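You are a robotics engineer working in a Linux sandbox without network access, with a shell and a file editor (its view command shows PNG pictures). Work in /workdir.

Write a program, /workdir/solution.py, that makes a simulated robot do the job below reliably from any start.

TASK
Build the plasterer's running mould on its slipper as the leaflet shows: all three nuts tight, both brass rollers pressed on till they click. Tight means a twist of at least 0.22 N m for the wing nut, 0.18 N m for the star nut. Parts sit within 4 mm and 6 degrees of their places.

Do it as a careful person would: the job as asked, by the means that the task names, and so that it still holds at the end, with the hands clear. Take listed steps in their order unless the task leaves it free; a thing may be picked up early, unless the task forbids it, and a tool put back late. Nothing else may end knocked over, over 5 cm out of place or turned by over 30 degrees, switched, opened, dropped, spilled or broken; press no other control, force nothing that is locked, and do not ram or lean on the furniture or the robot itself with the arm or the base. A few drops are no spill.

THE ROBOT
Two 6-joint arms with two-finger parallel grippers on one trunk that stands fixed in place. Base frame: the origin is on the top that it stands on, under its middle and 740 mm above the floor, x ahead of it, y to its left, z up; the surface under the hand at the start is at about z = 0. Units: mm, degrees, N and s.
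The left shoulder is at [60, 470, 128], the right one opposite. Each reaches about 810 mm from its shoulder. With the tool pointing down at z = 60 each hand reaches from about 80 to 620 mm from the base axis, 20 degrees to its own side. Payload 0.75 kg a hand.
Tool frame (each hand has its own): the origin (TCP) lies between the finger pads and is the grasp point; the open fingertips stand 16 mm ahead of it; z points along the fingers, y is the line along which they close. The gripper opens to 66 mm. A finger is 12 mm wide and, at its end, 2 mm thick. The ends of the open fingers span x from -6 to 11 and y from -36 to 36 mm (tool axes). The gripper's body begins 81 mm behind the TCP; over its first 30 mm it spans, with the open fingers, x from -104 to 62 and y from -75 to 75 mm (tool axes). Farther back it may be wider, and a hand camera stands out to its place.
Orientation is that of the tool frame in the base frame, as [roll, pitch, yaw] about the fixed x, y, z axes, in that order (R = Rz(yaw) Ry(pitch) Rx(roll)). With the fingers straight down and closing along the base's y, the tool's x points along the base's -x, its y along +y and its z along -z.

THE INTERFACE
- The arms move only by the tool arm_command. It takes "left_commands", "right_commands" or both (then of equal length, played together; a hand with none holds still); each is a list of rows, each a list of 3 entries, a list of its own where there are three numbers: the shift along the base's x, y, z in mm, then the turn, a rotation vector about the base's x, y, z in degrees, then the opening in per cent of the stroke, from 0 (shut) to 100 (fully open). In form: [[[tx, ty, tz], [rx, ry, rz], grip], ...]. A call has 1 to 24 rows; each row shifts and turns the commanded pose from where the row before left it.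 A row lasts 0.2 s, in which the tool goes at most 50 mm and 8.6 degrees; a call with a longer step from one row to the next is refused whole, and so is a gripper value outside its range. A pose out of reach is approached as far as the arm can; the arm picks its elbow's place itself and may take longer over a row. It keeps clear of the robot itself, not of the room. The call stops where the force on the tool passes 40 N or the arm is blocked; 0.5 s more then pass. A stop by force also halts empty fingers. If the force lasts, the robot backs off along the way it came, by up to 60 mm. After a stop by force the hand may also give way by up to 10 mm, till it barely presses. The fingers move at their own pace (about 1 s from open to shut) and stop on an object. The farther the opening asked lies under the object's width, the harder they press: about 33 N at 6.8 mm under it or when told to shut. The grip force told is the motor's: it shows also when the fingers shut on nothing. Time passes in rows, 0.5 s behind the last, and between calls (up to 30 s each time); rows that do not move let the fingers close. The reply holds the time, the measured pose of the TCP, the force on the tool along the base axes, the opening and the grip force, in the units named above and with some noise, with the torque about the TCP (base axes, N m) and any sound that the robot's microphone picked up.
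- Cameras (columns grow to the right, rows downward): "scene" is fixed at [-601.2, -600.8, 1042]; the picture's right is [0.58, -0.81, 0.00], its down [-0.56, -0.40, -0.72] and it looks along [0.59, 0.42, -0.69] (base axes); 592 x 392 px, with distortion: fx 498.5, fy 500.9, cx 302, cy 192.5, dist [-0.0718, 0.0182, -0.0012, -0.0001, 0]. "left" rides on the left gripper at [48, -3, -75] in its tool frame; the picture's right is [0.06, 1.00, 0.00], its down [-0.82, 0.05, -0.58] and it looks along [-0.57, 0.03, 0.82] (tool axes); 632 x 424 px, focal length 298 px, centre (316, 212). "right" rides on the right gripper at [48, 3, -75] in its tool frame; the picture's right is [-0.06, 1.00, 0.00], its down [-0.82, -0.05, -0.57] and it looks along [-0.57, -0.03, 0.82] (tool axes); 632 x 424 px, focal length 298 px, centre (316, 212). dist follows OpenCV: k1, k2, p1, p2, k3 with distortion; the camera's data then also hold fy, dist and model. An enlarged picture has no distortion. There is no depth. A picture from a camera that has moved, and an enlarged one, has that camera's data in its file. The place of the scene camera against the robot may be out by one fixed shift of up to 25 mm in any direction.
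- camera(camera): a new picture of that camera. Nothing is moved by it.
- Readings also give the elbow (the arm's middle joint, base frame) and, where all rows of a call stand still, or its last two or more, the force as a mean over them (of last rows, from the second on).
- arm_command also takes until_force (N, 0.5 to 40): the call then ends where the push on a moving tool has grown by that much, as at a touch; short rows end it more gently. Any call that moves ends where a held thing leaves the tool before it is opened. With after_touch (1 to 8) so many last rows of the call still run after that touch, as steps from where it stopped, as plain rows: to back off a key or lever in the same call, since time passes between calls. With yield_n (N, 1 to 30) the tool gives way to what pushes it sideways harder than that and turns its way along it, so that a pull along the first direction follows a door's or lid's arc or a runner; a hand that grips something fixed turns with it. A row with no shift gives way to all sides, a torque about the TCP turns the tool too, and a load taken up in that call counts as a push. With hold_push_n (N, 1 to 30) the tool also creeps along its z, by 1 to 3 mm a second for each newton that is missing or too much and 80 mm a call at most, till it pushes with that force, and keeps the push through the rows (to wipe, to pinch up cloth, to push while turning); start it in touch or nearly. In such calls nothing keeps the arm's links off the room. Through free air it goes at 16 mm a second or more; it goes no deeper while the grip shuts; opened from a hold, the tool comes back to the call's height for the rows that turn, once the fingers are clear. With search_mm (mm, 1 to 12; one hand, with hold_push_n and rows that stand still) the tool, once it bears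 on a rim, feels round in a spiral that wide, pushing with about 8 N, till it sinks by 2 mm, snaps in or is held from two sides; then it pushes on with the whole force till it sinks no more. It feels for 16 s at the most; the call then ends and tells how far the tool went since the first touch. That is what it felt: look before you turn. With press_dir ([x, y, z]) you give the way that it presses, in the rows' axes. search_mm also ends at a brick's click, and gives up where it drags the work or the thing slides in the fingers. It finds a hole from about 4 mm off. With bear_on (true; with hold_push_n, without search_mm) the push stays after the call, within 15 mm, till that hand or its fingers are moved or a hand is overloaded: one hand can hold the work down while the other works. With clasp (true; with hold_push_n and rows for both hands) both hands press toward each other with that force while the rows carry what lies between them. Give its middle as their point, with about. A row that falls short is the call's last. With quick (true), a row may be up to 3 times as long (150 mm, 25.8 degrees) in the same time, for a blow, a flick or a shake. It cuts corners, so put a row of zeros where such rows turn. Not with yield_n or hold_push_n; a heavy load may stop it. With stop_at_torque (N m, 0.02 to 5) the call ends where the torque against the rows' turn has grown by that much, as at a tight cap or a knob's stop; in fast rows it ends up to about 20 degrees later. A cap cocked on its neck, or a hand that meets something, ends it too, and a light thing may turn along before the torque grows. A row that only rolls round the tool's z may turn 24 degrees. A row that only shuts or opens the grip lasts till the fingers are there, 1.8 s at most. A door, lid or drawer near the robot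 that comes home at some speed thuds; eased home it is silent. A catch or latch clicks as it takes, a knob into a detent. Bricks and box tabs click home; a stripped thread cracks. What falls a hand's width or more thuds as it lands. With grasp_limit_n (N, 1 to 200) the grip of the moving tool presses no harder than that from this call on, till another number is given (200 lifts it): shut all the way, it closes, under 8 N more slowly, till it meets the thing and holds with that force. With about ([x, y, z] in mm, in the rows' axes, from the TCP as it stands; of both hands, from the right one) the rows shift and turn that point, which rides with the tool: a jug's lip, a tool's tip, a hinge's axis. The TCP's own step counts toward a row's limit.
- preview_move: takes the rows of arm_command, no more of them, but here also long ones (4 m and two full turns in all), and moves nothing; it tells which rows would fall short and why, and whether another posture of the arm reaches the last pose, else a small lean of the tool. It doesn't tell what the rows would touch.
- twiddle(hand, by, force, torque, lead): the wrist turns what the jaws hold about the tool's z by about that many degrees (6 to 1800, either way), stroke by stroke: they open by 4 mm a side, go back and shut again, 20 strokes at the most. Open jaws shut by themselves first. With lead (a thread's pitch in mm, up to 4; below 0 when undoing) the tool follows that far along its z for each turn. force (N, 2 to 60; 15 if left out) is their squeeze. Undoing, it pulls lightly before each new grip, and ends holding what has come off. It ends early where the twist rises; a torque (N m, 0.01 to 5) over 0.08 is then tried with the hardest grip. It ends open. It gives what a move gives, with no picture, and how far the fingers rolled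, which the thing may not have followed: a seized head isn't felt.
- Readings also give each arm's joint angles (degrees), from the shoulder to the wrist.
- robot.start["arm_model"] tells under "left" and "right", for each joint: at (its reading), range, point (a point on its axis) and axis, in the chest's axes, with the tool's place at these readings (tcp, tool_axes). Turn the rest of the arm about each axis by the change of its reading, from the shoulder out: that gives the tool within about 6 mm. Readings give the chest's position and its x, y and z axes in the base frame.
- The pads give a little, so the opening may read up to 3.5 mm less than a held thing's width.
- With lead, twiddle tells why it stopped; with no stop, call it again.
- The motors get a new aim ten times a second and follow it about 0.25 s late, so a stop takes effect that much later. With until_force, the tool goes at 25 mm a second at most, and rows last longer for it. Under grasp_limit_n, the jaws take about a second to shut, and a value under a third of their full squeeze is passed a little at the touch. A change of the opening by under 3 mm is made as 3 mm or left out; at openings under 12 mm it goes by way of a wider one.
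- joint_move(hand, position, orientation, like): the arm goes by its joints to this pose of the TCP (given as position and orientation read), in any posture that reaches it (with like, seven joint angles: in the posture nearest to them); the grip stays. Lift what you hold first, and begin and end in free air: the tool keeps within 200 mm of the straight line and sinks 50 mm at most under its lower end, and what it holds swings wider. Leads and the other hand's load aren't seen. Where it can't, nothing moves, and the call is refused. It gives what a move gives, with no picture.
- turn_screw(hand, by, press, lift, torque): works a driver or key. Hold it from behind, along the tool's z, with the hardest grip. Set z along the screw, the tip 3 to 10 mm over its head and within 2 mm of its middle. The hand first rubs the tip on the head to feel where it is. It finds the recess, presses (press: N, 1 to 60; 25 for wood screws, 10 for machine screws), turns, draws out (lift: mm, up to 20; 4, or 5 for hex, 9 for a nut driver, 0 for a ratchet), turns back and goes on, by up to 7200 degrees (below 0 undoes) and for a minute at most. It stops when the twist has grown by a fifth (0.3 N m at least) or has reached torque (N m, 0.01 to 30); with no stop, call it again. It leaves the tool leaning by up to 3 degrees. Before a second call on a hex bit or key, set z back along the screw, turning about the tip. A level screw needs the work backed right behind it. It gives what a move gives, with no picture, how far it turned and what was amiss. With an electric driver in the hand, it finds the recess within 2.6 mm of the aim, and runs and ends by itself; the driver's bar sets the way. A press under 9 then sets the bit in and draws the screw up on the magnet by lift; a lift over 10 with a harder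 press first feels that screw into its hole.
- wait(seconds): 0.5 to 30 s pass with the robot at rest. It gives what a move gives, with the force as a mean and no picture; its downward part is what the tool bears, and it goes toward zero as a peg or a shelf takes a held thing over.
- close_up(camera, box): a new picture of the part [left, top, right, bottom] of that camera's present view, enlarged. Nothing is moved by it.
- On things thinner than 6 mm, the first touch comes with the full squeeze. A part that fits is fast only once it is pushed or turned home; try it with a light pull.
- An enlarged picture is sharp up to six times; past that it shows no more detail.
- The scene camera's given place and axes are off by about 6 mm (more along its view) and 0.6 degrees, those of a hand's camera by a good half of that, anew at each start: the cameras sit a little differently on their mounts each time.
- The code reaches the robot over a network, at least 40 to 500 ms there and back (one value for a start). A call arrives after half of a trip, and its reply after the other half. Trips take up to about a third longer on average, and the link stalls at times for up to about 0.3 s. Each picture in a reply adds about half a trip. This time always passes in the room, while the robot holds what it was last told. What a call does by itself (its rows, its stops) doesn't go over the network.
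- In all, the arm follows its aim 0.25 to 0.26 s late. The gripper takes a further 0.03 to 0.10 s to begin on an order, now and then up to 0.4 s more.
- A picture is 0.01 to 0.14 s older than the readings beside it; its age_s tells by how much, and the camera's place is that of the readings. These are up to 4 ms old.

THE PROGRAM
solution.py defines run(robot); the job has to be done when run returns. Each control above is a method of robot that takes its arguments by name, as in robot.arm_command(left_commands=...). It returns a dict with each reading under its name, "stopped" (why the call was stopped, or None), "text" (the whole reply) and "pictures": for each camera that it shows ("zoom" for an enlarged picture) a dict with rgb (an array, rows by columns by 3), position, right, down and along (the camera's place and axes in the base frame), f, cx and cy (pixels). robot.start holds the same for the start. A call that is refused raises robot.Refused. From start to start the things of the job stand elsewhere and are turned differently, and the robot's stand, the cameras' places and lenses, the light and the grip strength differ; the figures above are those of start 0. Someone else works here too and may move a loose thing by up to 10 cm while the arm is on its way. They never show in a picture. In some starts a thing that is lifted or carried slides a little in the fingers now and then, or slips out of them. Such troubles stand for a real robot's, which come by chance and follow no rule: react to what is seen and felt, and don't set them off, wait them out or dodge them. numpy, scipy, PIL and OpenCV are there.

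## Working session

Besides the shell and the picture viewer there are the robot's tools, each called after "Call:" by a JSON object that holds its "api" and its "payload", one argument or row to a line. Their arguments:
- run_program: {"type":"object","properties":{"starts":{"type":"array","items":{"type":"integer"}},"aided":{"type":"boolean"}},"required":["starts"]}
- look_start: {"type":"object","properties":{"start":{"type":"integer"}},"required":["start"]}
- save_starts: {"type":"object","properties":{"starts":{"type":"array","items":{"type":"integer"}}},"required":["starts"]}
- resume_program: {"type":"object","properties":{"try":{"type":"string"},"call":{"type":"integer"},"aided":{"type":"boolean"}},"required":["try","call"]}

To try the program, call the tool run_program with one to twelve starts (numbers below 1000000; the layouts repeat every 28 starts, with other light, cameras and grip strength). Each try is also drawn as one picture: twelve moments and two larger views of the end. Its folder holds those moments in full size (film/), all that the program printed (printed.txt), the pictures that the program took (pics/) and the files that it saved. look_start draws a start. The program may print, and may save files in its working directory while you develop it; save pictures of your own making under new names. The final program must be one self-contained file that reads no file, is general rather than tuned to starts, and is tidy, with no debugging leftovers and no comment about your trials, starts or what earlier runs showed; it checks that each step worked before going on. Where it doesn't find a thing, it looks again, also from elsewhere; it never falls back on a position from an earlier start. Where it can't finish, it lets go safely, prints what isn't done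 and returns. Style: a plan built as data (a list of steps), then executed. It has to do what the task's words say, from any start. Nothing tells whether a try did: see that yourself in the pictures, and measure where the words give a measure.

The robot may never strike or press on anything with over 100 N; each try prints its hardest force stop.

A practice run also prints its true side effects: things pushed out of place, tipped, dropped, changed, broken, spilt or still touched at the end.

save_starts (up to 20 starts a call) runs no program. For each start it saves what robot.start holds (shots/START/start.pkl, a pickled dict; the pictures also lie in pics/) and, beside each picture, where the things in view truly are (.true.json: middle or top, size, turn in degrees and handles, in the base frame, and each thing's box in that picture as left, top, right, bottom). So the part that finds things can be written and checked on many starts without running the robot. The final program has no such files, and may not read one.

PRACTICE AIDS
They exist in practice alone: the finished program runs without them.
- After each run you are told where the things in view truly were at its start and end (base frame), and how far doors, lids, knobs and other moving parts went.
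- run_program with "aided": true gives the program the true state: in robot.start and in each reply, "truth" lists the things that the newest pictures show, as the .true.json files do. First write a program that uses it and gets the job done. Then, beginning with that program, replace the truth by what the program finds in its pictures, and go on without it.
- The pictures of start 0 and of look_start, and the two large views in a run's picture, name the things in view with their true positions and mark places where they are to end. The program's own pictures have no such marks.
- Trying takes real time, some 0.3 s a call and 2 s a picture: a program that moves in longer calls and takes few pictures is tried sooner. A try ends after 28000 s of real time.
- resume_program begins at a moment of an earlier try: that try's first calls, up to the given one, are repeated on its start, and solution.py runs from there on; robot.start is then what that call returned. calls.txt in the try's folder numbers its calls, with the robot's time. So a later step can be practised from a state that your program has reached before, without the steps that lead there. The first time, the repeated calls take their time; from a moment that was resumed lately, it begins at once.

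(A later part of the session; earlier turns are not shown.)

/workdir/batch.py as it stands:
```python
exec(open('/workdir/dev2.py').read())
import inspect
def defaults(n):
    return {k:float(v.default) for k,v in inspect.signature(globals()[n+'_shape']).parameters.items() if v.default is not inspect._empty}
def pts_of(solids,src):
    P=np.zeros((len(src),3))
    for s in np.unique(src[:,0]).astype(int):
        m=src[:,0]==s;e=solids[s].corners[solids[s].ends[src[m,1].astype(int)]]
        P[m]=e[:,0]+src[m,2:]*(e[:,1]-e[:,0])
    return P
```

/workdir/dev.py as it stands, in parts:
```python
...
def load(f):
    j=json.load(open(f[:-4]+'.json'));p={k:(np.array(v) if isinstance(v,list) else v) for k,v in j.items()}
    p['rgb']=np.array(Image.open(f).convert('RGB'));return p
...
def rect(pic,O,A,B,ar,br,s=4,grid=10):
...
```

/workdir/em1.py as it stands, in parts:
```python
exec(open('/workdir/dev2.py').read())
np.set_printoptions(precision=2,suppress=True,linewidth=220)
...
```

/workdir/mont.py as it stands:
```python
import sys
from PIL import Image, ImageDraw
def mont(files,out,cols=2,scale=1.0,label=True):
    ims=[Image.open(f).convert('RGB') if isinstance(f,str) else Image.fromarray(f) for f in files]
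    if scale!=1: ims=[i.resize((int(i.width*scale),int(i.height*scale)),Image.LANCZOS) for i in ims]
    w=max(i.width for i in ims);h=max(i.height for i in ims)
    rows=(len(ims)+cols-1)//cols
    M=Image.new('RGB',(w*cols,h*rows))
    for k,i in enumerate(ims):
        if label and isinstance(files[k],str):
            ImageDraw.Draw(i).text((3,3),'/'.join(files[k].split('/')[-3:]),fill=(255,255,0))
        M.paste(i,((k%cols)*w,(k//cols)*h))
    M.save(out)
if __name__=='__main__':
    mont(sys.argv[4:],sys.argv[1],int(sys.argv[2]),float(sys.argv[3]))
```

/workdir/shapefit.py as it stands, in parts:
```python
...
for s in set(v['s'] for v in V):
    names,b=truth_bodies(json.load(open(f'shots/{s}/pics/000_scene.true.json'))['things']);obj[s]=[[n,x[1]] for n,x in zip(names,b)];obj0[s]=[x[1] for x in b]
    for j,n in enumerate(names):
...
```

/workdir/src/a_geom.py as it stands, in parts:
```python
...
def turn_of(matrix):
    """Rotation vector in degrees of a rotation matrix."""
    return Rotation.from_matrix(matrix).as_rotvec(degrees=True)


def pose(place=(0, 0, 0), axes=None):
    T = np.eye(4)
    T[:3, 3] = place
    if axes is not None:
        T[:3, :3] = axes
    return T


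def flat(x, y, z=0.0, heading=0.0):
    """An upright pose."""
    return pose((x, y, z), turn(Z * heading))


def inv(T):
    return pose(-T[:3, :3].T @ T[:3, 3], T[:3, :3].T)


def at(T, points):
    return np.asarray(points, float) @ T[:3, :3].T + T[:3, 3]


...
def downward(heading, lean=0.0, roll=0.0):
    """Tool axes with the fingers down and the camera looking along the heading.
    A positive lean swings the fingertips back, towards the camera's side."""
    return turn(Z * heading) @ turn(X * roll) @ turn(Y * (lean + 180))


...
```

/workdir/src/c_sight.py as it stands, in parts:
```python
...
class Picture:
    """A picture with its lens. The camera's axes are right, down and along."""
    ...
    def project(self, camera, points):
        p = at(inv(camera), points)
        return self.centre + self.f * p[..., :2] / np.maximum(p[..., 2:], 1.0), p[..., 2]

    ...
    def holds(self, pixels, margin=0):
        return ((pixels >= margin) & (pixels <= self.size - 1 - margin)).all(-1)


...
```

```bash
cd /workdir && for r in 005_start2 006_start0 006_start2; do echo == $r; head -c 3500 runs/$r/printed.txt; done; python3 -c "
import pickle;s=pickle.load(open('shots/2/start.pkl','rb'));print(s['arm_model']['right'])"
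```

```text
== 005_start2
70 230 150 every row is in reach
70 230 30 every row is in reach
70 330 250 every row is in reach
75 230 150 every row is in reach
75 230 30 every row is in reach
75 330 250 every row is in reach
80 230 150 right hand would fall short: row 1 (row 1: the arm would meet the robot's body; short by 15.0 mm and 4.0 degrees; no clear posture reaches the last pose from here; it does with the tool turned by [-9.0, 12.0, 0.0] degrees about the base axes)
80 230 30 right hand would fall short: row 1 (row 1: the arm would meet the robot's body; short by 19.0 mm and 4.0 degrees; no clear posture reaches the last pose from here; it does with the tool turned by [-9.0, 12.0, 0.0] degrees about the base axes)
80 330 250 right hand would fall short: row 1 (row 1: the arm would meet the robot's body; short by 22.0 mm and 5.0 degrees; no clear posture reaches the last pose from here; it does with the tool turned by [-9.0, 12.0, 0.0] degrees about the base axes)
85 230 150 right hand would fall short: row 1 (row 1: the arm would meet the robot's body; short by 39.0 mm and 10.0 degrees; no clear posture reaches the last pose from here; it does with the tool turned by [1.0, 15.0, 0.0] degrees about the base axes)
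85 230 30 right hand would fall short: row 1 (row 1: the arm would meet the robot's body; short by 47.0 mm and 10.0 degrees; no clear posture reaches the last pose from here; it does with the tool turned by [1.0, 15.0, 0.0] degrees about the base axes)
85 330 250 right hand would fall short: row 1 (row 1: the arm would meet the robot's body; short by 55.0 mm and 13.0 degrees; no clear posture reaches the last pose from here; it does with the tool turned by [1.0, 15.0, 0.0] degrees about the base axes)
90 230 150 right hand would fall short: row 1 (row 1: the arm would meet the robot's body; short by 60.0 mm and 15.0 degrees; no clear posture reaches the last pose from here; it does with the tool turned by [-21.0, 21.0, 0.0] degrees about the base axes)
90 230 30 right hand would fall short: row 1 (row 1: the arm would meet the robot's body; short by 71.0 mm and 15.0 degrees; no clear posture reaches the last pose from here; it does with the tool turned by [-21.0, 21.0, 0.0] degrees about the base axes)
90 330 250 right hand would fall short: row 1 (row 1: the arm would meet the robot's body; short by 85.0 mm and 19.0 degrees; no clear posture reaches the last pose from here; it does with the tool turned by [0.0, 30.0, 0.0] degrees about the base axes)
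100 230 150 right hand would fall short: row 1 (row 1: the arm would meet the robot's body; short by 100.0 mm and 26.0 degrees; no clear posture reaches the last pose from here; it does with the tool turned by [-5.0, 30.0, 0.0] degrees about the base axes)
100 230 30 right hand would fall short: row 1 (row 1: the arm would meet the robot's body; short by 115.0 mm and 26.0 degrees; no clear posture reaches the last pose from here; it does with the tool turned by [-5.0, 30.0, 0.0] degrees about the base axes)
100 330 250 right hand would fall short: row 1 (row 1: the arm would meet the robot's body; short by 141.0 mm and 33.0 degrees; no clear posture reaches the last pose from here)
110 230 150 right hand would fall short: row 1 (row 1: the arm would meet the robot's body; short by 137.0 mm and 35.0 degrees; no clear posture reaches the last pose from here)
110 230 30 right hand would fall short: row 1 (row 1: the arm would meet the robot's body; short by 156.0 mm and 35.0 degrees; no clear posture reac== 006_start0
== 006_start2
left settle [400 400 330] err [ 0.8  1.  -1.1] [-0.5  0.1  0.4] [11.2, 1.1, 0.0, 69.1, 0.5, 109.8, -38.3] None
left settle [430 130 420] err [-0.1 -0.8 -1. ] [-0.1 -0.  -0.1] [38.0, -9.4, 0.0, 95.7, 41.2, 18.3, -41.9] None
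left settle [430 130 420] err [ 1.1 -0.8 -2.7] [ 0.5 -0.1  0.1] [38.0, -9.2, 0.0, 95.5, 40.0, 18.3, -131.1] None
left settle [430 130 420] err [ 0.8 -0.5  0.3] [-0.2  0.1 -0.1] [37.8, -9.3, 0.0, 95.2, 41.3, 18.7, -41.7] None
100 66.1
60 40.0
30 20.0
10 6.1
0 0.0
left settle [400 400 330] err [-3.5  3.1  6.5] [-1.1 -0.4  0.1] [10.7, 0.3, 0.0, 68.5, 1.1, 110.6, -38.9] None
right settle [ 220 -130  130] err [ 0.8  0.3 -0.4] [-0.1 -0.  -0.1] [64.8, 6.0, 0.0, 101.6, -0.1, 72.5, 4.9] None
0 1 [ 0.2  0.2 -0.4] [0. 0. 0.] [64.8, 6.1, 0.0, 101.5, -0.1, 72.5, 4.9] [-2.5, -3.2, 0.0]
0 1 [0.1 0.2 0.1] [0. 0. 0.] [64.8, 6.1, 0.0, 101.5, -0.1, 72.5, 4.9] [-1.4, -2.4, 0.1]
0 1 [ 0.1  0.3 -0.3] [-0.  -0.   0.1] [64.8, 6.2, 0.0, 101.5, -0.1, 72.4, 4.8] [-0.8, -2.6, 0.3]
0 1 [ 1.3  0.2 -0.4] [-0.  -0.1  0. ] [64.6, 6.4, 0.0, 101.4, -0.1, 72.4, 4.6] [-1.2, -3.2, 0.2]
0 1 [ 1.9 -0.3  0.5] [ 0.1  0.  -0. ] [64.3, 6.4, 0.0, 101.2, -0.2, 72.4, 4.4] [-2.0, -3.0, 0.0]
0 1 [0.6 0.8 0.5] [ 0.1 -0.   0. ] [64.3, 6.5, 0.0, 101.0, -0.2, 72.4, 4.3] [-1.5, -3.6, -0.4]
0 1 [ 1.8 -0.7  0. ] [ 0.1 -0.   0.1] [64.0, 6.5, 0.0, 101.0, -0.2, 72.4, 4.0] [-1.1, -2.8, 0.0]
0 1 [0.  0.1 0.1] [0. 0. 0.] [64.0, 6.5, 0.0, 101.0, -0.2, 72.4, 3.9] [-0.8, -2.2, 0.5]
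0 -1 [0.1 0.1 0. ] [0. 0. 0.] [64.0, 6.5, 0.0, 101.0, -0.2, 72.4, 3.9] [-2.0, -2.7, -0.2]
0 -1 [0.1 0.  0. ] [0. 0. 0.] [64.0, 6.5, 0.0, 100.9, -0.2, 72.4, 3.9] [-0.5, -2.0, 0.7]
0 -1 [0.  0.1 0. ] [-0.  -0.  -0.1] [64.0, 6.5, 0.0, 100.9, -0.2, 72.4, 4.0] [0.4, 0.6, 0.7]
0 -1 [-0.6  0.3  0.2] [0. 0. 0.] [64.1, 6.5, 0.0, 101.0, -0.2, 72.4, 4.1] [0.6, 0.3, 0.0]
0 -1 [-0.8  0.5 -0.4] [0. 0. 0.] [64.2, 6.5, 0.0, 101.0, -0.2, 72.4, 4.3] [1.1, 0.1, 1.4]
0 -1 [-0.5  0.2  0.1] [0. 0. 0.] [64.4, 6.5, 0.0, 101.0, -0.2, 72.4, 4.4] [0.5, 1.0, 0.4]
0 -1 [-0.9  0.4  0.1] [0. 0. 0.] [64.5, 6.5, 0.0, 101.0, -0.2, 72.4, 4.5] [0.6, 1.8, 1.0]
0 -1 [-1.5  0.3 -0.7] [0. 0. 0.] [64.7, 6.5, 0.0, 101.1, -0.2, 72.3, 4.7] [0.5, 1.8, 0.5]
0 -1 [-0.4  0.1 -0.1] [0. 0. 0.] [64.8, 6.5, 0.0, 101.1, -0.2, 72.3, 4.8] [-0.2, 0.7, 0.2]
0 -1 [-0.9  0.3  0. ] [0. 0. 0.] [64.9, 6.5, 0.0, 101.1, -0.2, 72.3, 4.9] [0.9, 1.6, 0.3]
0 0.5 [-0.4 -0.5 -0.4] [-0.1  0.  -0. ] [64.9, 6.5, 0.0, 101.3, -0.2, 72.3, 5.0] [1.2, 1.1, 0.4]
0 0.5 [-0.1  0.  -0.1] [-0.1  0.  -0. ] [64.9, 6.5, 0.0, 101.3, -0.2, 72.3, 5.0] [0.7, 0.6, 0.1]
0 0.5 [0. 0. 0.] [ 0.1 -0.   0. ] [64.9, 6.5, 0.0, 101.3, -0.2, 72.2, 5.0] [1.1, 1.7, 0.4]
0 0.5 [0. 0. 0.] [0. 0. 0.] [64.9, 6.5, 0.0, 101.3, -0.2, 72.2, 5.0] [1.2, 0.6, 1.1]
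0 0.5 [0. 0. 0.] [0. 0. 0.] [64.9, 6.5, 0.0, 101.3, -0.2, 72.2, 4.9] [0.8, 0.6, -0.2]
0 0.5 [ 0.   0.  -0.1] [0. 0. 0.] [64.9, 6.5, 0.0, 101.3, -0.2, 72.2, 4.9] [1.0, 1.1, 0.4]
0 0.5 [ 0.4 -0.2  0. ] [0.  0.  0.1] [64.9, 6.5, 0.0, 101.3, -0.2, 72.2, 4.8] [-0.4, -1.6, -0.9]
0 0.5 [ 0.5 -0.3 -0.1] [0. 0. 0.] [64.8, 6.5, 0.0, 101.3, -0.2, 72.2, 4.7] [-0.5, 0.0, -0.8]
0 0.5 [0.1 0.  0. ] [0. 0. 0.] [64.8, 6.5, 0.0, 101.3, -0.2, 72.2, 4.7] [0.6, -0.3, 0.6]
0 0.5 [ 0.4 -0.1  0. ] [0. 0. 0.] [64.7, 6.5, 0.0, 101.3, -0.2, 72.2, 4.6] [-0.7, -0.8, -0.4]
1 1 [-0.1  0.   0.1] [0. 0. 0.] [64.7, 6.5, 0.0, 101.3, -0.2, 72.2, 4.6] [-1.3, -2.7, 0.1]
1 1 [0.1 0.4 0.4] [ 0.1 -0.   0. ] [64.7, 6.5, 0.0, 101.2, -0.2, 72.2, 4.6] [-1.6, -3.1, -1.1]
1 1 [1.  1.6 0.5] [ 0.2 -0.1 -{'at': [16.89, -6.62, 0.0, 81.7, -0.07, 105.75, 16.8], 'range': [[-175.0, 175.0], [-104.0, 70.0], [0.0, 0.0], [2.0, 178.0], [-175.0, 175.0], [-105.0, 126.0], [-175.0, 175.0]], 'point': [[60.0, -470.0, -48.0], [60.0, -470.0, 0.0], [60.0, -470.0, 0.0], [83.5, -462.9, 304.9], [268.5, -406.7, 356.4], [360.9, -378.7, 382.1], [359.5, -379.2, 277.4]], 'axis': [[0.0, 0.0, 1.0], [-0.2905, 0.9569, 0.0], [0.0, 0.0, 0.0], [-0.2905, 0.9569, 0.0], [0.9246, 0.2807, 0.2575], [-0.2901, 0.957, -0.0012], [-0.0134, -0.0054, -0.9999]], 'slides': [False, False, False, False, False, False, False], 'tcp': [358.3, -379.7, 182.4], 'tool_axes': [[-0.9999, -0.0003, 0.0127], [-0.0004, 1.0, -0.0054], [-0.0126, -0.0054, -0.9999]]}
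```

```bash
cd /workdir && tail -30 runs/006_start0/solution.py; tail -22 runs/005_start2/solution.py
```

```text
    done=set()
    for t in robot.start['truth']:
        n=t['name']
        if n in('leaflet','masking tape roll'): continue
        if n in done and 'washer' not in n and 'brace' not in n: continue
        done.add(n)
        zoom_at(robot,'scene',pic,t['centre'],max(t['size'])*1.15)
    if abs(pic['position'][0]+90.8)<1:
        Rm=np.array([[0,0,1],[0,1,0],[-1,0,0.]])
        Rm=Rot.from_euler('z',-50,degrees=True).as_matrix()@Rm
        Rm=down(-50,-80)
        settle(L,[400,400,330],down(-50),1)
        settle(L,[430,130,420],Rm)
        zoom_at(robot,'scene',pic,L.p-L.R[:,2]*70,280)
        R2=Rm@Rot.from_euler('z',90,degrees=True).as_matrix()
        settle(L,[430,130,420],R2)
        zoom_at(robot,'scene',pic,L.p-L.R[:,2]*70,280)
        zoom_at(robot,'scene',pic,L.p-L.R[:,2]*30,120)
        settle(L,[430,130,420],Rm)
        for g in (100,60,30,10,0):
            L.g=g;L.rows([[[0,0,0],[0,0,0],g]]*3);print(g,L.last['left_opening']);L.pic()
            if g in(100,0): zoom_at(robot,'scene',pic,L.p-L.R[:,2]*30,120)
        settle(L,[400,400,330],down(-50),1)
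        settle(R,[220,-130,130],down(60))
        for ax in range(3):
          for step in [1]*8+[-1]*10+[.5]*10:
            d=[0,0,0];d[ax]=step;p0=R.p;R0=R.R
            r=R.rows([[d,[0,0,0],100]])
            print(ax,step,(R.p-p0).round(1),Rot.from_matrix(R.R@R0.T).as_rotvec(degrees=True).round(1),r['right_joint angles'],r['right_force'])
    dump()
        if np.linalg.norm(d)<1 and np.linalg.norm(w)<.5: break
        k=int(max(1,np.ceil(np.linalg.norm(d)/35),np.ceil(np.linalg.norm(w)/8)))
        m=k
        while m>0:
            r=A.rows([[list(d/k),list(w/k),A.g]]*min(m,24));m-=24
        if np.linalg.norm(np.array(p)-A.p)>15: break
    print(A.side,'settle',np.round(p),'err',(A.p-p).round(1),Rot.from_matrix(A.R@R.T).as_rotvec(degrees=True).round(1),A.last[A.side+'_joint angles'],A.last['stopped'])
def run(robot):
    L=Arm(robot,'left');R=Arm(robot,'right')
    for A,sg in((R,1),):
        for az in (70,75,80,85,90,100,110,120,140,170,-80,-100):
          for rad,z in((230,150),(230,30),(330,250)):
            p=np.array([60+rad*np.cos(np.radians(az)),-sg*470+sg*rad*np.sin(np.radians(az)),z])
            Rm=down(sg*az)
            d=p-A.p;w=Rot.from_matrix(Rm@A.R.T).as_rotvec(degrees=True)
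            r=robot.preview_move(**{A.side+'_commands':[[list(d),list(w),100]]})
            print(az,rad,z,r['text'])
    print(r)
    for p in ([12,-260,150],[40,-260,150],[-40,-260,150]):
      try:
        r=robot.joint_move(hand='right',position=p,orientation=[180,0,-90]);print(r['text'])
      except robot.Refused as e: print('refused',e)
```

```bash
cd /workdir && cat > lay.py <<'E'
exec(open('/workdir/dev2.py').read())
def need(p,sg,lim=75.5):
    n=np.array([np.sin(np.radians(lim)),sg*np.cos(np.radians(lim))]);d=-n@(np.array(p[:2])-(60,sg*470))
    return int(round(np.degrees(np.arcsin(np.clip(d/205,-1,1)))))
im=np.full((2*460,7*260,3),255,np.uint8)
for s in range(14):
    tr=json.load(open(f'shots/{s}/pics/000_scene.true.json'))['things'];o=f'{s:2d} '
    P=lambda x,y:(int((s%7)*260+(x+60)*.45),int((s//7)*460+(500-y)*.45))
    for t in tr:
        n=t['name'];c=t['centre'];h=t['yaw']+90
        T=flat(c[0],c[1],0,t['yaw']);a,b=t['size'][0]/2,t['size'][1]/2
        cv2.polylines(im,[np.array([P(*at(T,[i*a,j*b,0])[:2]) for i,j in((1,1),(1,-1),(-1,-1),(-1,1))])],True,(255,0,0) if 'roller' in n else (0,0,0))
        if 'slipper' in n:
            S=flat(c[0],c[1],0,h);o+=f"slip {c[0]:.0f},{c[1]:.0f},{h:.0f} star R{need(at(S,[12,0,0]),-1)} L{need(at(S,[12,0,0]),1)} studs R{need(at(S,[42,-107,0]),-1)} L{need(at(S,[42,107,0]),1)} pins R{need(at(S,[-50,-115,0]),-1)} L{need(at(S,[-50,115,0]),1)} | "
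        if 'roller' in n or 'star' in n: o+=f"{n[:2]} {c[0]:.0f},{c[1]:.0f}:{need(c,1)} "
        if 'leaflet' in n: o+=f"lf {c[0]:.0f},{c[1]:.0f},{h:.0f}"
    cv2.circle(im,P(0,0),20,(0,0,255));cv2.putText(im,str(s),P(-40,470),0,.6,(0,0,0))
    for sg in(1,-1): cv2.line(im,P(60,sg*470),P(60+600*.25,sg*(470-600*.968)),(0,200,0));cv2.circle(im,P(60,sg*470),45,(0,0,255))
    print(o)
Image.fromarray(im).save('v/a.png')
E
python3 lay.py
```

```text
 0 slip 146,2,6 star R7 L6 studs R-12 L-7 pins R12 L19 | gu 69,199:17 gu 32,148:32 st 31,327:18 lf 418,27,-8
 1 slip 178,-1,-20 star R-2 L-2 studs R-8 L-27 pins R18 L-6 | gu 43,166:27 gu -36,197:52 st 67,316:9 lf 458,-152,12
 2 slip 212,-24,16 star R-13 L-10 studs R-38 L-18 pins R-14 L8 | gu 136,157:1 gu -2,285:31 st -5,228:37 lf 485,-46,4
 3 slip 159,7,-11 star R3 L3 studs R-7 L-18 pins R19 L4 | gu 173,240:-15 gu 120,224:1 st 37,264:21 lf 478,-107,-8
 4 slip 169,-57,-14 star R-4 L4 studs R-13 L-17 pins R13 L4 | gu 115,202:4 gu 53,220:20 st 167,393:-24 lf 486,-107,-3
 5 slip 216,-59,-6 star R-17 L-8 studs R-31 L-28 pins R-4 L-3 | gu 101,123:13 gu 99,267:4 st 12,298:26 lf 480,-161,-5
 6 slip 197,2,11 star R-7 L-8 studs R-29 L-18 pins R-5 L8 | gu 22,157:34 gu 76,143:19 st 68,345:7 
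 7 slip 156,-38,5 star R1 L6 studs R-17 L-7 pins R7 L18 | gu 121,198:3 gu -13,189:43 st 41,281:19 lf 449,-73,-15
 8 slip 198,-28,9 star R-10 L-6 studs R-31 L-17 pins R-6 L8 | gu -18,130:52 gu 142,264:-8 st -37,208:51 
 9 slip 137,-26,5 star R7 L11 studs R-11 L-3 pins R13 L23 | gu 31,179:29 gu 127,255:-3 st 5,329:26 lf 475,11,5
10 slip 216,-32,15 star R-15 L-10 studs R-40 L-19 pins R-15 L7 | gu 113,199:5 gu 155,153:-4 st 113,250:1 lf 458,-107,-11
11 slip 198,6,-10 star R-7 L-8 studs R-18 L-29 pins R7 L-5 | gu 75,92:23 gu 87,237:9 st 27,252:25 lf 430,39,-3
12 slip 199,-59,9 star R-12 L-4 studs R-33 L-15 pins R-9 L10 | gu 115,124:9 gu 12,208:33 st 51,312:14 lf 445,-7,5
13 slip 184,-43,-2 star R-7 L-1 studs R-22 L-18 pins R3 L7 | gu 7,129:42 gu -14,219:41 st 76,209:14 
```

View /workdir/v/a.png

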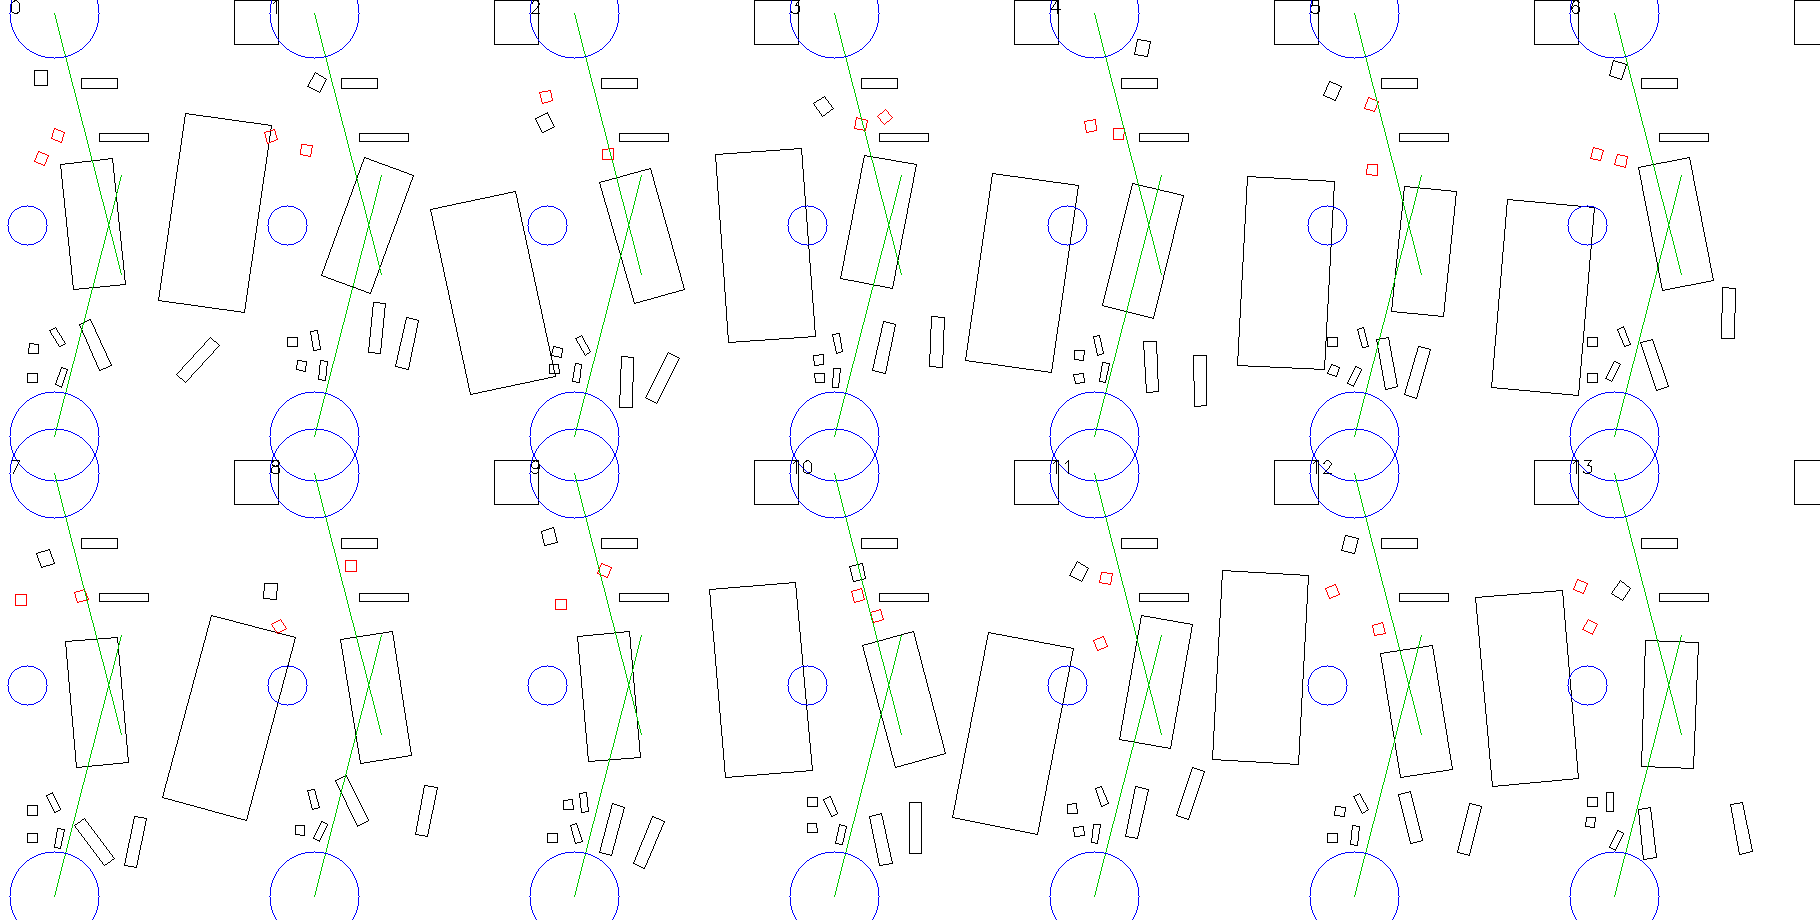

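```bash
cd /workdir && tail -c 3500 runs/005_start2/printed.txt; cat > probe1.py <<'E'
def rd(r,side): return pose(r[side+'_position'],Rotation.from_euler('xyz',r[side+'_orientation'],degrees=True).as_matrix())
def run(robot):
    for side,sg in(('left',1),('right',-1)):
        T0=rd(robot.start,side);sh=np.array([60,sg*470,128.])
        def pv(p,R):
            return robot.preview_move(**{side+'_commands':[[list(np.array(p)-T0[:3,3]),list(turn_of(R@T0[:3,:3].T)),100]]})['text'][:230]
        for az in (75,76,77,78,90,105):
            p=sh+260*np.array([np.cos(np.radians(az)),-sg*np.sin(np.radians(az)),0]);p[2]=60
            print(side,az,pv(p,downward(-sg*az)))
        for az in (80,100,140):
            p=sh+260*np.array([np.cos(np.radians(az)),sg*np.sin(np.radians(az)),0]);p[2]=100
            print(side,-az,pv(p,downward(sg*az)))
        for r in (80,120,160,200):
            print(side,'r',r,pv([r*.94,sg*r*.342,60],downward(0)))
E
cat src/a_geom.py probe1.py > solution.py
```

```text
by 189.0 mm and 44.0 degrees; no clear posture reaches the last pose from here)
120 230 150 right hand would fall short: row 1 (row 1: the arm would meet the robot's body; short by 169.0 mm and 44.0 degrees; no clear posture reaches the last pose from here)
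120 230 30 right hand would fall short: row 1 (row 1: the arm would meet the robot's body; short by 189.0 mm and 44.0 degrees; no clear posture reaches the last pose from here)
120 330 250 right hand would fall short: row 1 (row 1: the arm would meet the robot's body; short by 231.0 mm and 54.0 degrees; no clear posture reaches the last pose from here)
140 230 150 right hand would fall short: row 1 (row 1: the arm would meet the robot's body; short by 217.0 mm and 61.0 degrees; no clear posture reaches the last pose from here)
140 230 30 right hand would fall short: row 1 (row 1: the arm would meet the robot's body; short by 239.0 mm and 61.0 degrees; no clear posture reaches the last pose from here)
140 330 250 right hand would fall short: row 1 (row 1: the arm would meet the robot's body; short by 297.0 mm and 73.0 degrees; no clear posture reaches the last pose from here)
170 230 150 right hand would fall short: row 1 (row 1: the arm would meet the robot's body; short by 251.0 mm and 77.0 degrees; no clear posture reaches the last pose from here)
170 230 30 right hand would fall short: row 1 (row 1: the arm would meet the robot's body; short by 272.0 mm and 77.0 degrees; no clear posture reaches the last pose from here)
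170 330 250 right hand would fall short: row 1 (row 1: the arm would meet the robot's body; short by 344.0 mm and 93.0 degrees; no clear posture reaches the last pose from here)
-80 230 150 right hand would fall short: row 1 (row 1: the arm would meet the robot's body; short by 72.0 mm and 13.0 degrees; no clear posture reaches the last pose from here; it does with the tool turned by [-5.0, 30.0, 0.0] degrees about the base axes)
-80 230 30 right hand would fall short: row 1 (row 1: the arm would meet the robot's body; short by 81.0 mm and 13.0 degrees; no clear posture reaches the last pose from here; it does with the tool turned by [-5.0, 30.0, 0.0] degrees about the base axes)
-80 330 250 right hand would fall short: row 1 (row 1: the arm would meet the robot's body; short by 104.0 mm and 17.0 degrees; no clear posture reaches the last pose from here; it does with the tool turned by [-5.0, 30.0, 0.0] degrees about the base axes)
-100 230 150 right hand would fall short: row 1 (row 1: the arm would meet the robot's body; short by 147.0 mm and 30.0 degrees; no clear posture reaches the last pose from here)
-100 230 30 right hand would fall short: row 1 (row 1: the arm would meet the robot's body; short by 163.0 mm and 30.0 degrees; no clear posture reaches the last pose from here)
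-100 330 250 right hand would fall short: row 1 (row 1: the arm would meet the robot's body; short by 208.0 mm and 37.0 degrees; no clear posture reaches the last pose from here)
{'stopped': None, 'text': "right hand would fall short: row 1 (row 1: the arm would meet the robot's body; short by 208.0 mm and 37.0 degrees; no clear posture reaches the last pose from here)", 'right hand would fall short': "row 1 (row 1: the arm would meet the robot's body; short by 208.0 mm and 37.0 degrees; no clear posture reaches the last pose from here)", 'pictures': {}}
refused it found no way there; nothing moved
refused it found no way there; nothing moved
refused it found no way there; nothing moved
```

Call:
{"api": "run_program", "payload": {
  "starts": [0],
  "aided": true
}}

```text
start 0: the program ran to its end; ended at 1 s after 26 calls; force stops 0; side effects: none; picture: runs/008_start0/film.png
truly, at the start (base frame, mm): mould slipper middle [146.0, 2.0, 27.0], turned -84.0 degrees; mould stock middle [215.0, 195.0, 83.0], turned -90.0 degrees; zinc template middle [161.0, 314.0, 89.0], turned -90.0 degrees; mould brace middle [152.0, -267.0, 48.0], turned -66.0 degrees; thick washer middle [15.0, -275.0, 16.0], turned -93.0 degrees; mould brace middle [380.0, -300.0, 48.0], turned -133.0 degrees; thick washer middle [12.0, -340.0, 21.0], turned -90.0 degrees; wing nut middle [68.0, -249.0, 20.0], turned -59.0 degrees; guide roller middle [69.0, 199.0, 9.0], turned -110.0 degrees; wing nut middle [77.0, -338.0, 20.0], turned -109.0 degrees; guide roller middle [32.0, 148.0, 9.0], turned -111.0 degrees; star nut middle [31.0, 327.0, 15.0], turned -90.0 degrees; masking tape roll middle [510.0, 450.0, 18.0], turned -90.0 degrees; leaflet middle [418.0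, 27.0, 133.0], turned -98.0 degrees
truly, at the end (base frame, mm): mould slipper middle [146.0, 2.0, 27.0], turned -84.0 degrees; mould stock middle [215.0, 195.0, 83.0], turned -90.0 degrees; zinc template middle [161.0, 314.0, 89.0], turned -90.0 degrees; mould brace middle [152.0, -267.0, 48.0], turned -66.0 degrees; thick washer middle [15.0, -275.0, 16.0], turned -93.0 degrees; mould brace middle [380.0, -300.0, 48.0], turned -133.0 degrees; thick washer middle [12.0, -340.0, 21.0], turned -90.0 degrees; wing nut middle [68.0, -249.0, 20.0], turned -59.0 degrees; guide roller middle [69.0, 199.0, 9.0], turned -110.0 degrees; wing nut middle [77.0, -338.0, 20.0], turned -109.0 degrees; guide roller middle [32.0, 148.0, 9.0], turned -111.0 degrees; star nut middle [31.0, 327.0, 15.0], turned -90.0 degrees; masking tape roll middle [510.0, 450.0, 18.0], turned -90.0 degrees; leaflet middle [418.0, 27.0, 133.0], turned -98.0 degrees
 no clear posture reaches the last pose from here; it does with the tool turned by [0.0, 15.0, 0.0] degrees about the 
left r 160 left hand would fall short: row 1 (row 1: the arm would meet the robot's body; short by 15.0 mm and 0.0 degrees; no clear posture reaches the last pose from here; it does with the tool turned by [-15.0, 0.0, 0.0] degrees about the
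left r 200 every row is in reach
right 75 every row is in reach
right 76 every row is in reach
right 77 every row is in reach
right 78 right hand would fall short: row 1 (row 1: the arm would meet the robot's body; short by 5.0 mm and 1.0 degrees; no clear posture reaches the last pose from here; it does with the tool turned by [-8.0, 13.0, 0.0] degrees about the
right 90 right hand would fall short: row 1 (row 1: the arm would meet the robot's body; short by 73.0 mm and 19.0 degrees; no clear posture reaches the last pose from here; it does with the tool turned by [0.0, 30.0, 0.0] degrees about th
right 105 right hand would fall short: row 1 (row 1: the arm would meet the robot's body; short by 142.0 mm and 37.0 degrees; no clear posture reaches the last pose from here)
right -80 right hand would fall short: row 1 (row 1: the arm would meet the robot's body; short by 87.0 mm and 15.0 degrees; no clear posture reaches the last pose from here; it does with the tool turned by [-5.0, 30.0, 0.0] degrees about t
right -100 right hand would fall short: row 1 (row 1: the arm would meet the robot's body; short by 174.0 mm and 34.0 degrees; no clear posture reaches the last pose from here)
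right -140 right hand would fall short: row 1 (row 1: the arm would meet the robot's body; short by 263.0 mm and 67.0 degrees; no clear posture reaches the last pose from here)
right r 80 right hand would fall short: row 1 (row 1: the arm would meet the robot's body; short by 128.0 mm and 0.0 degrees; no clear posture reaches the last pose from here; it does with the tool turned by [0.0, 30.0, 0.0] degrees about th
right r 120 right hand would fall short: row 1 (row 1: the arm would meet the robot's body; short by 75.0 mm and 0.0 degrees; no clear posture reaches the last pose from here; it does with the tool turned by [0.0, 15.0, 0.0] degrees about the
right r 160 right hand would fall short: row 1 (row 1: the arm would meet the robot's body; short by 15.0 mm and 0.0 degrees; no clear posture reaches the last pose from here; it does with the tool turned by [-11.0, 11.0, 0.0] degrees about t
right r 200 every row is in reach
```

```bash
cd /workdir && cut -c1-170 runs/008_start0/printed.txt | head -14; ls runs/006_start2/pics | head -50; python3 mont.py v/a.png 3 1 runs/006_start2/film/0[0258]*.png runs/007_start2/film/0[35]*.png
```

```text
left 75 every row is in reach
left 76 every row is in reach
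left 77 every row is in reach
left 78 left hand would fall short: row 1 (row 1: the arm would meet the robot's body; short by 7.0 mm and 1.0 degrees; no clear posture reaches the last pose from here; 
left 90 left hand would fall short: row 1 (row 1: the arm would meet the robot's body; short by 71.0 mm and 14.0 degrees; no clear posture reaches the last pose from here
left 105 left hand would fall short: row 1 (row 1: the arm would meet the robot's body; short by 140.0 mm and 29.0 degrees; no clear posture reaches the last pose from he
left -80 left hand would fall short: row 1 (row 1: the arm would meet the robot's body; short by 73.0 mm and 14.0 degrees; no clear posture reaches the last pose from her
left -100 left hand would fall short: row 1 (row 1: the arm would meet the robot's body; short by 156.0 mm and 32.0 degrees; no clear posture reaches the last pose from h
left -140 left hand would fall short: row 1 (row 1: the arm would meet the robot's body; short by 260.0 mm and 63.0 degrees; no clear posture reaches the last pose from h
left r 80 left hand would fall short: row 1 (row 1: the arm would meet the robot's body; short by 125.0 mm and 0.0 degrees; no clear posture reaches the last pose from he
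left r 120 left hand would fall short: row 1 (row 1: the arm would meet the robot's body; short by 73.0 mm and 0.0 degrees; no clear posture reaches the last pose from he
left r 160 left hand would fall short: row 1 (row 1: the arm would meet the robot's body; short by 15.0 mm and 0.0 degrees; no clear posture reaches the last pose from he
left r 200 every row is in reach
right 75 every row is in reach
000_left.json
000_left.png
000_right.json
000_right.png
000_scene.json
000_scene.png
001_zoom.json
001_zoom.png
002_zoom.json
002_zoom.png
003_zoom.json
003_zoom.png
004_zoom.json
004_zoom.png
005_zoom.json
005_zoom.png
006_zoom.json
006_zoom.png
007_zoom.json
007_zoom.png
008_zoom.json
008_zoom.png
009_zoom.json
009_zoom.png
010_zoom.json
010_zoom.png
016_zoom.json
016_zoom.png
021_zoom.json
021_zoom.png
022_zoom.json
022_zoom.png
028_left.json
028_left.png
029_zoom.json
029_zoom.png
031_left.json
031_left.png
033_left.json
033_left.png
036_left.json
036_left.png
038_left.json
038_left.png
039_zoom.json
039_zoom.png
```

View /workdir/v/a.png

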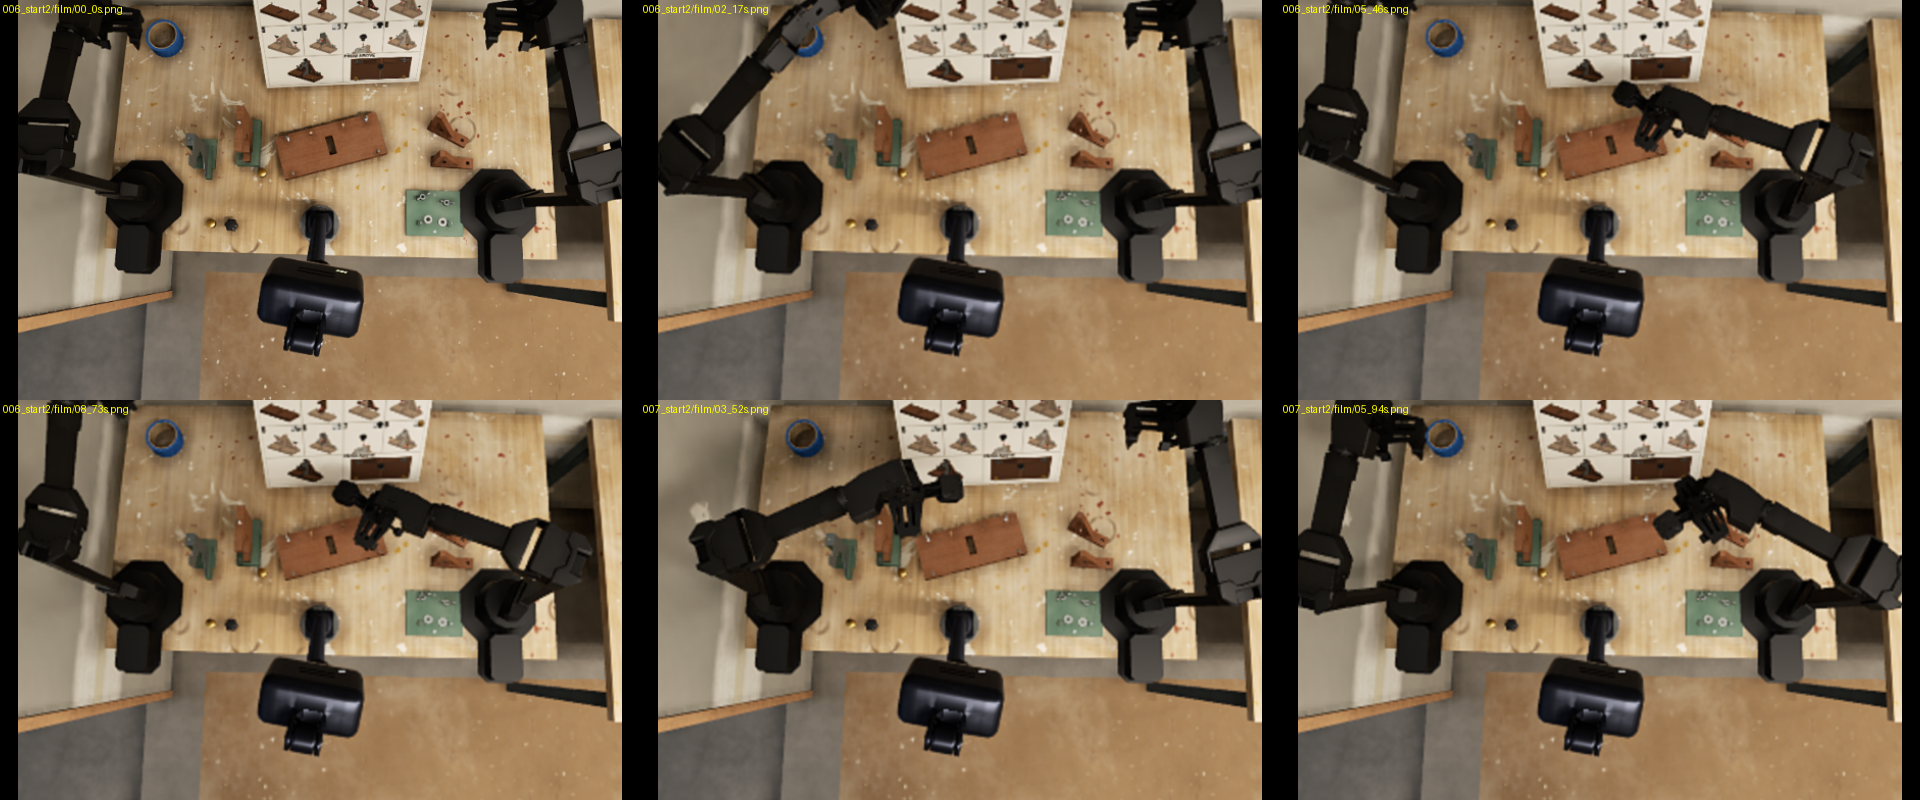

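```bash
cd /workdir && ls runs/007_start2/pics/*zoom.png | tr '\n' ' '; python3 mont.py v/a.png 4 0.75 $(ls runs/007_start2/pics/*zoom.png)
```

```text
runs/007_start2/pics/211_zoom.png runs/007_start2/pics/212_zoom.png runs/007_start2/pics/215_zoom.png runs/007_start2/pics/216_zoom.png runs/007_start2/pics/220_zoom.png runs/007_start2/pics/221_zoom.png runs/007_start2/pics/226_zoom.png runs/007_start2/pics/227_zoom.png runs/007_start2/pics/228_zoom.png runs/007_start2/pics/229_zoom.png runs/007_start2/pics/230_zoom.png runs/007_start2/pics/236_zoom.png runs/007_start2/pics/237_zoom.png 
```

View /workdir/v/a.png

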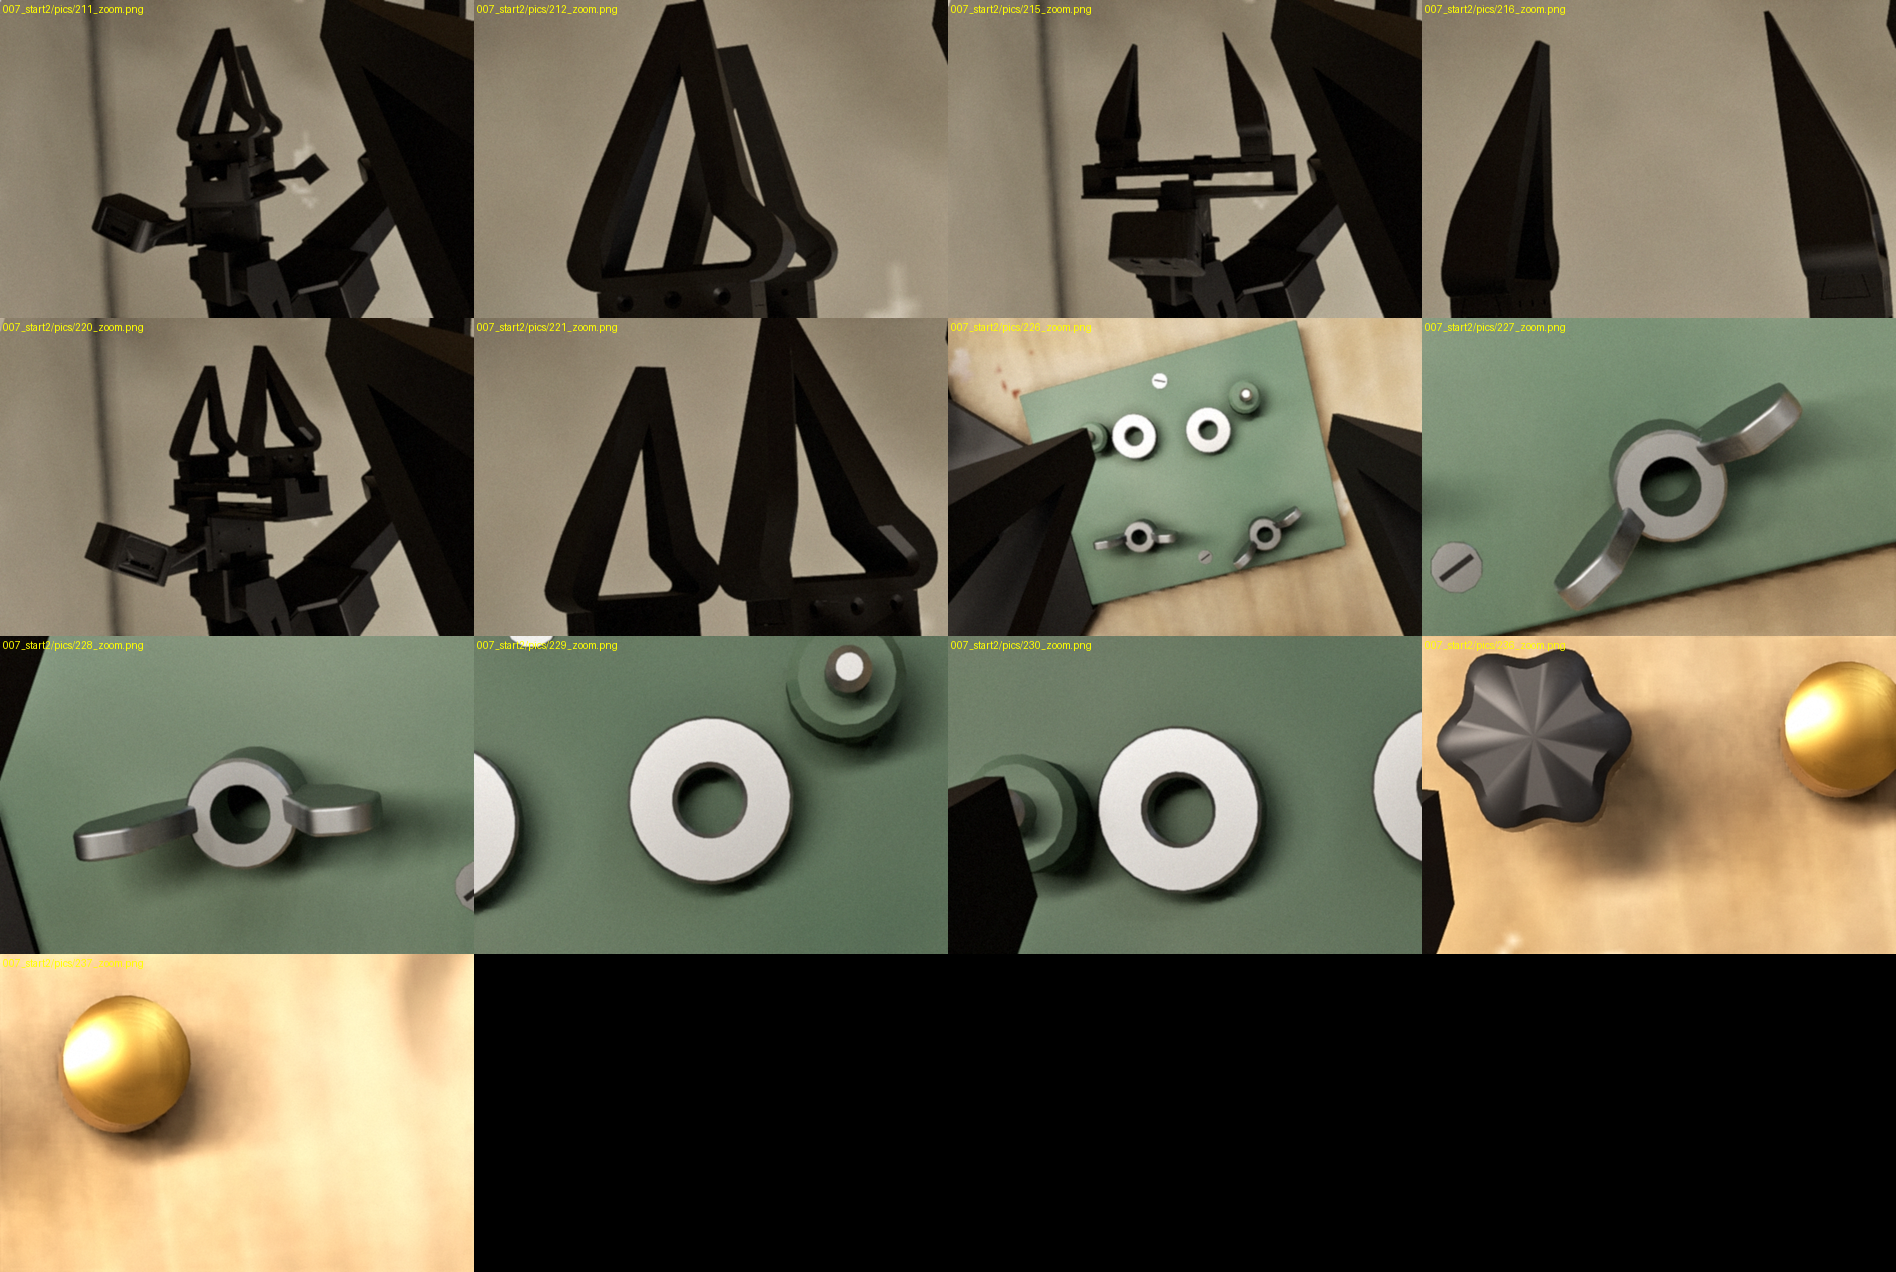

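```bash
cd /workdir && cat > t1.py <<'E'
exec(open('/workdir/batch.py').read())
from dev import rect
V,obj,par=pickle.load(open('fit.pkl','rb'))
def pd(v):
    p=dict(v['p']);c=v['cam'];p.update(position=c[:3,3],right=c[:3,0],down=c[:3,1],along=c[:3,2]);p['cx']-=.5;p['cy']-=.5;return p
ims=[]
def best(P,s,k=1):
    c=[]
    for v in V:
        if v['s']!=s or v['q']<.55 or v['side']=='scene' or v['n']<150: continue
        pic=Picture(v['p']);px,d=pic.project(v['cam'],np.array(P,float))
        if pic.holds(px,20).all() and (px[:,1]>190).all(): c.append((d.mean()/pic.f,len(c),v))
    return [x[2] for x in sorted(c)[:k]]
for v in best([[215,195,22],[150,195,22],[280,195,22]],2,2)+best([[215,195,22],[150,195,22],[280,195,22]],5,1): ims.append(rect(pd(v),[0,0,22],[0,-1,0],[1,0,0],(-260,-130),(130,290),3.5))
for v in [v for v in V if v['run']=='007_start2' and v['side']=='right' and v['p']['f']<300][-1:]+best([[45,-300,8]],2,2): ims.append(rect(pd(v),[0,0,8],[0,-1,0],[1,0,0],(210,390),(-30,130),3.5))
W=np.hstack(ims[:3]);W2=np.hstack(ims[3:]);w=max(W.shape[1],W2.shape[1]);pad=lambda a:np.pad(a,((0,0),(0,w-a.shape[1]),(0,0)))
Image.fromarray(np.vstack([pad(W),pad(W2)])).save('v/a.png')
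ims=[]
for s in (0,2,3,9):
    st=pickle.load(open(f'shots/{s}/start.pkl','rb'));p=st['pictures']['scene'];pic=Picture(p);tr=json.load(open(f'shots/{s}/pics/000_scene.true.json'))['things']
    t=[t for t in tr if t['name']=='leaflet'][0];T=flat(*t['centre'][:2],0,t['yaw']+90);im=cv2.resize(pic.rgb,None,fx=1.5,fy=1.5)
    for y in(-210,210):
        for x,z in((-96,0),(96,0),(96,265),(48,265),(0,265)):
            c=at(inv(pic.told),at(T,[x,y,z]));u,_=cv2.projectPoints(c[None],np.zeros(3),np.zeros(3),np.array([[p['f'],0,p['cx']],[0,p['fy'],p['cy']],[0,0,1]]),np.array(p['dist']))
            cv2.circle(im,tuple((u.ravel()*1.5).astype(int)),3,(255,0,0),-1)
    ims.append(cv2.resize(im,(888,588)))
Image.fromarray(np.vstack([np.hstack(ims[:2]),np.hstack(ims[2:])])).save('v/b.png')
E
OMP_NUM_THREADS=1 python3 t1.py
```

```text
(no output)
```

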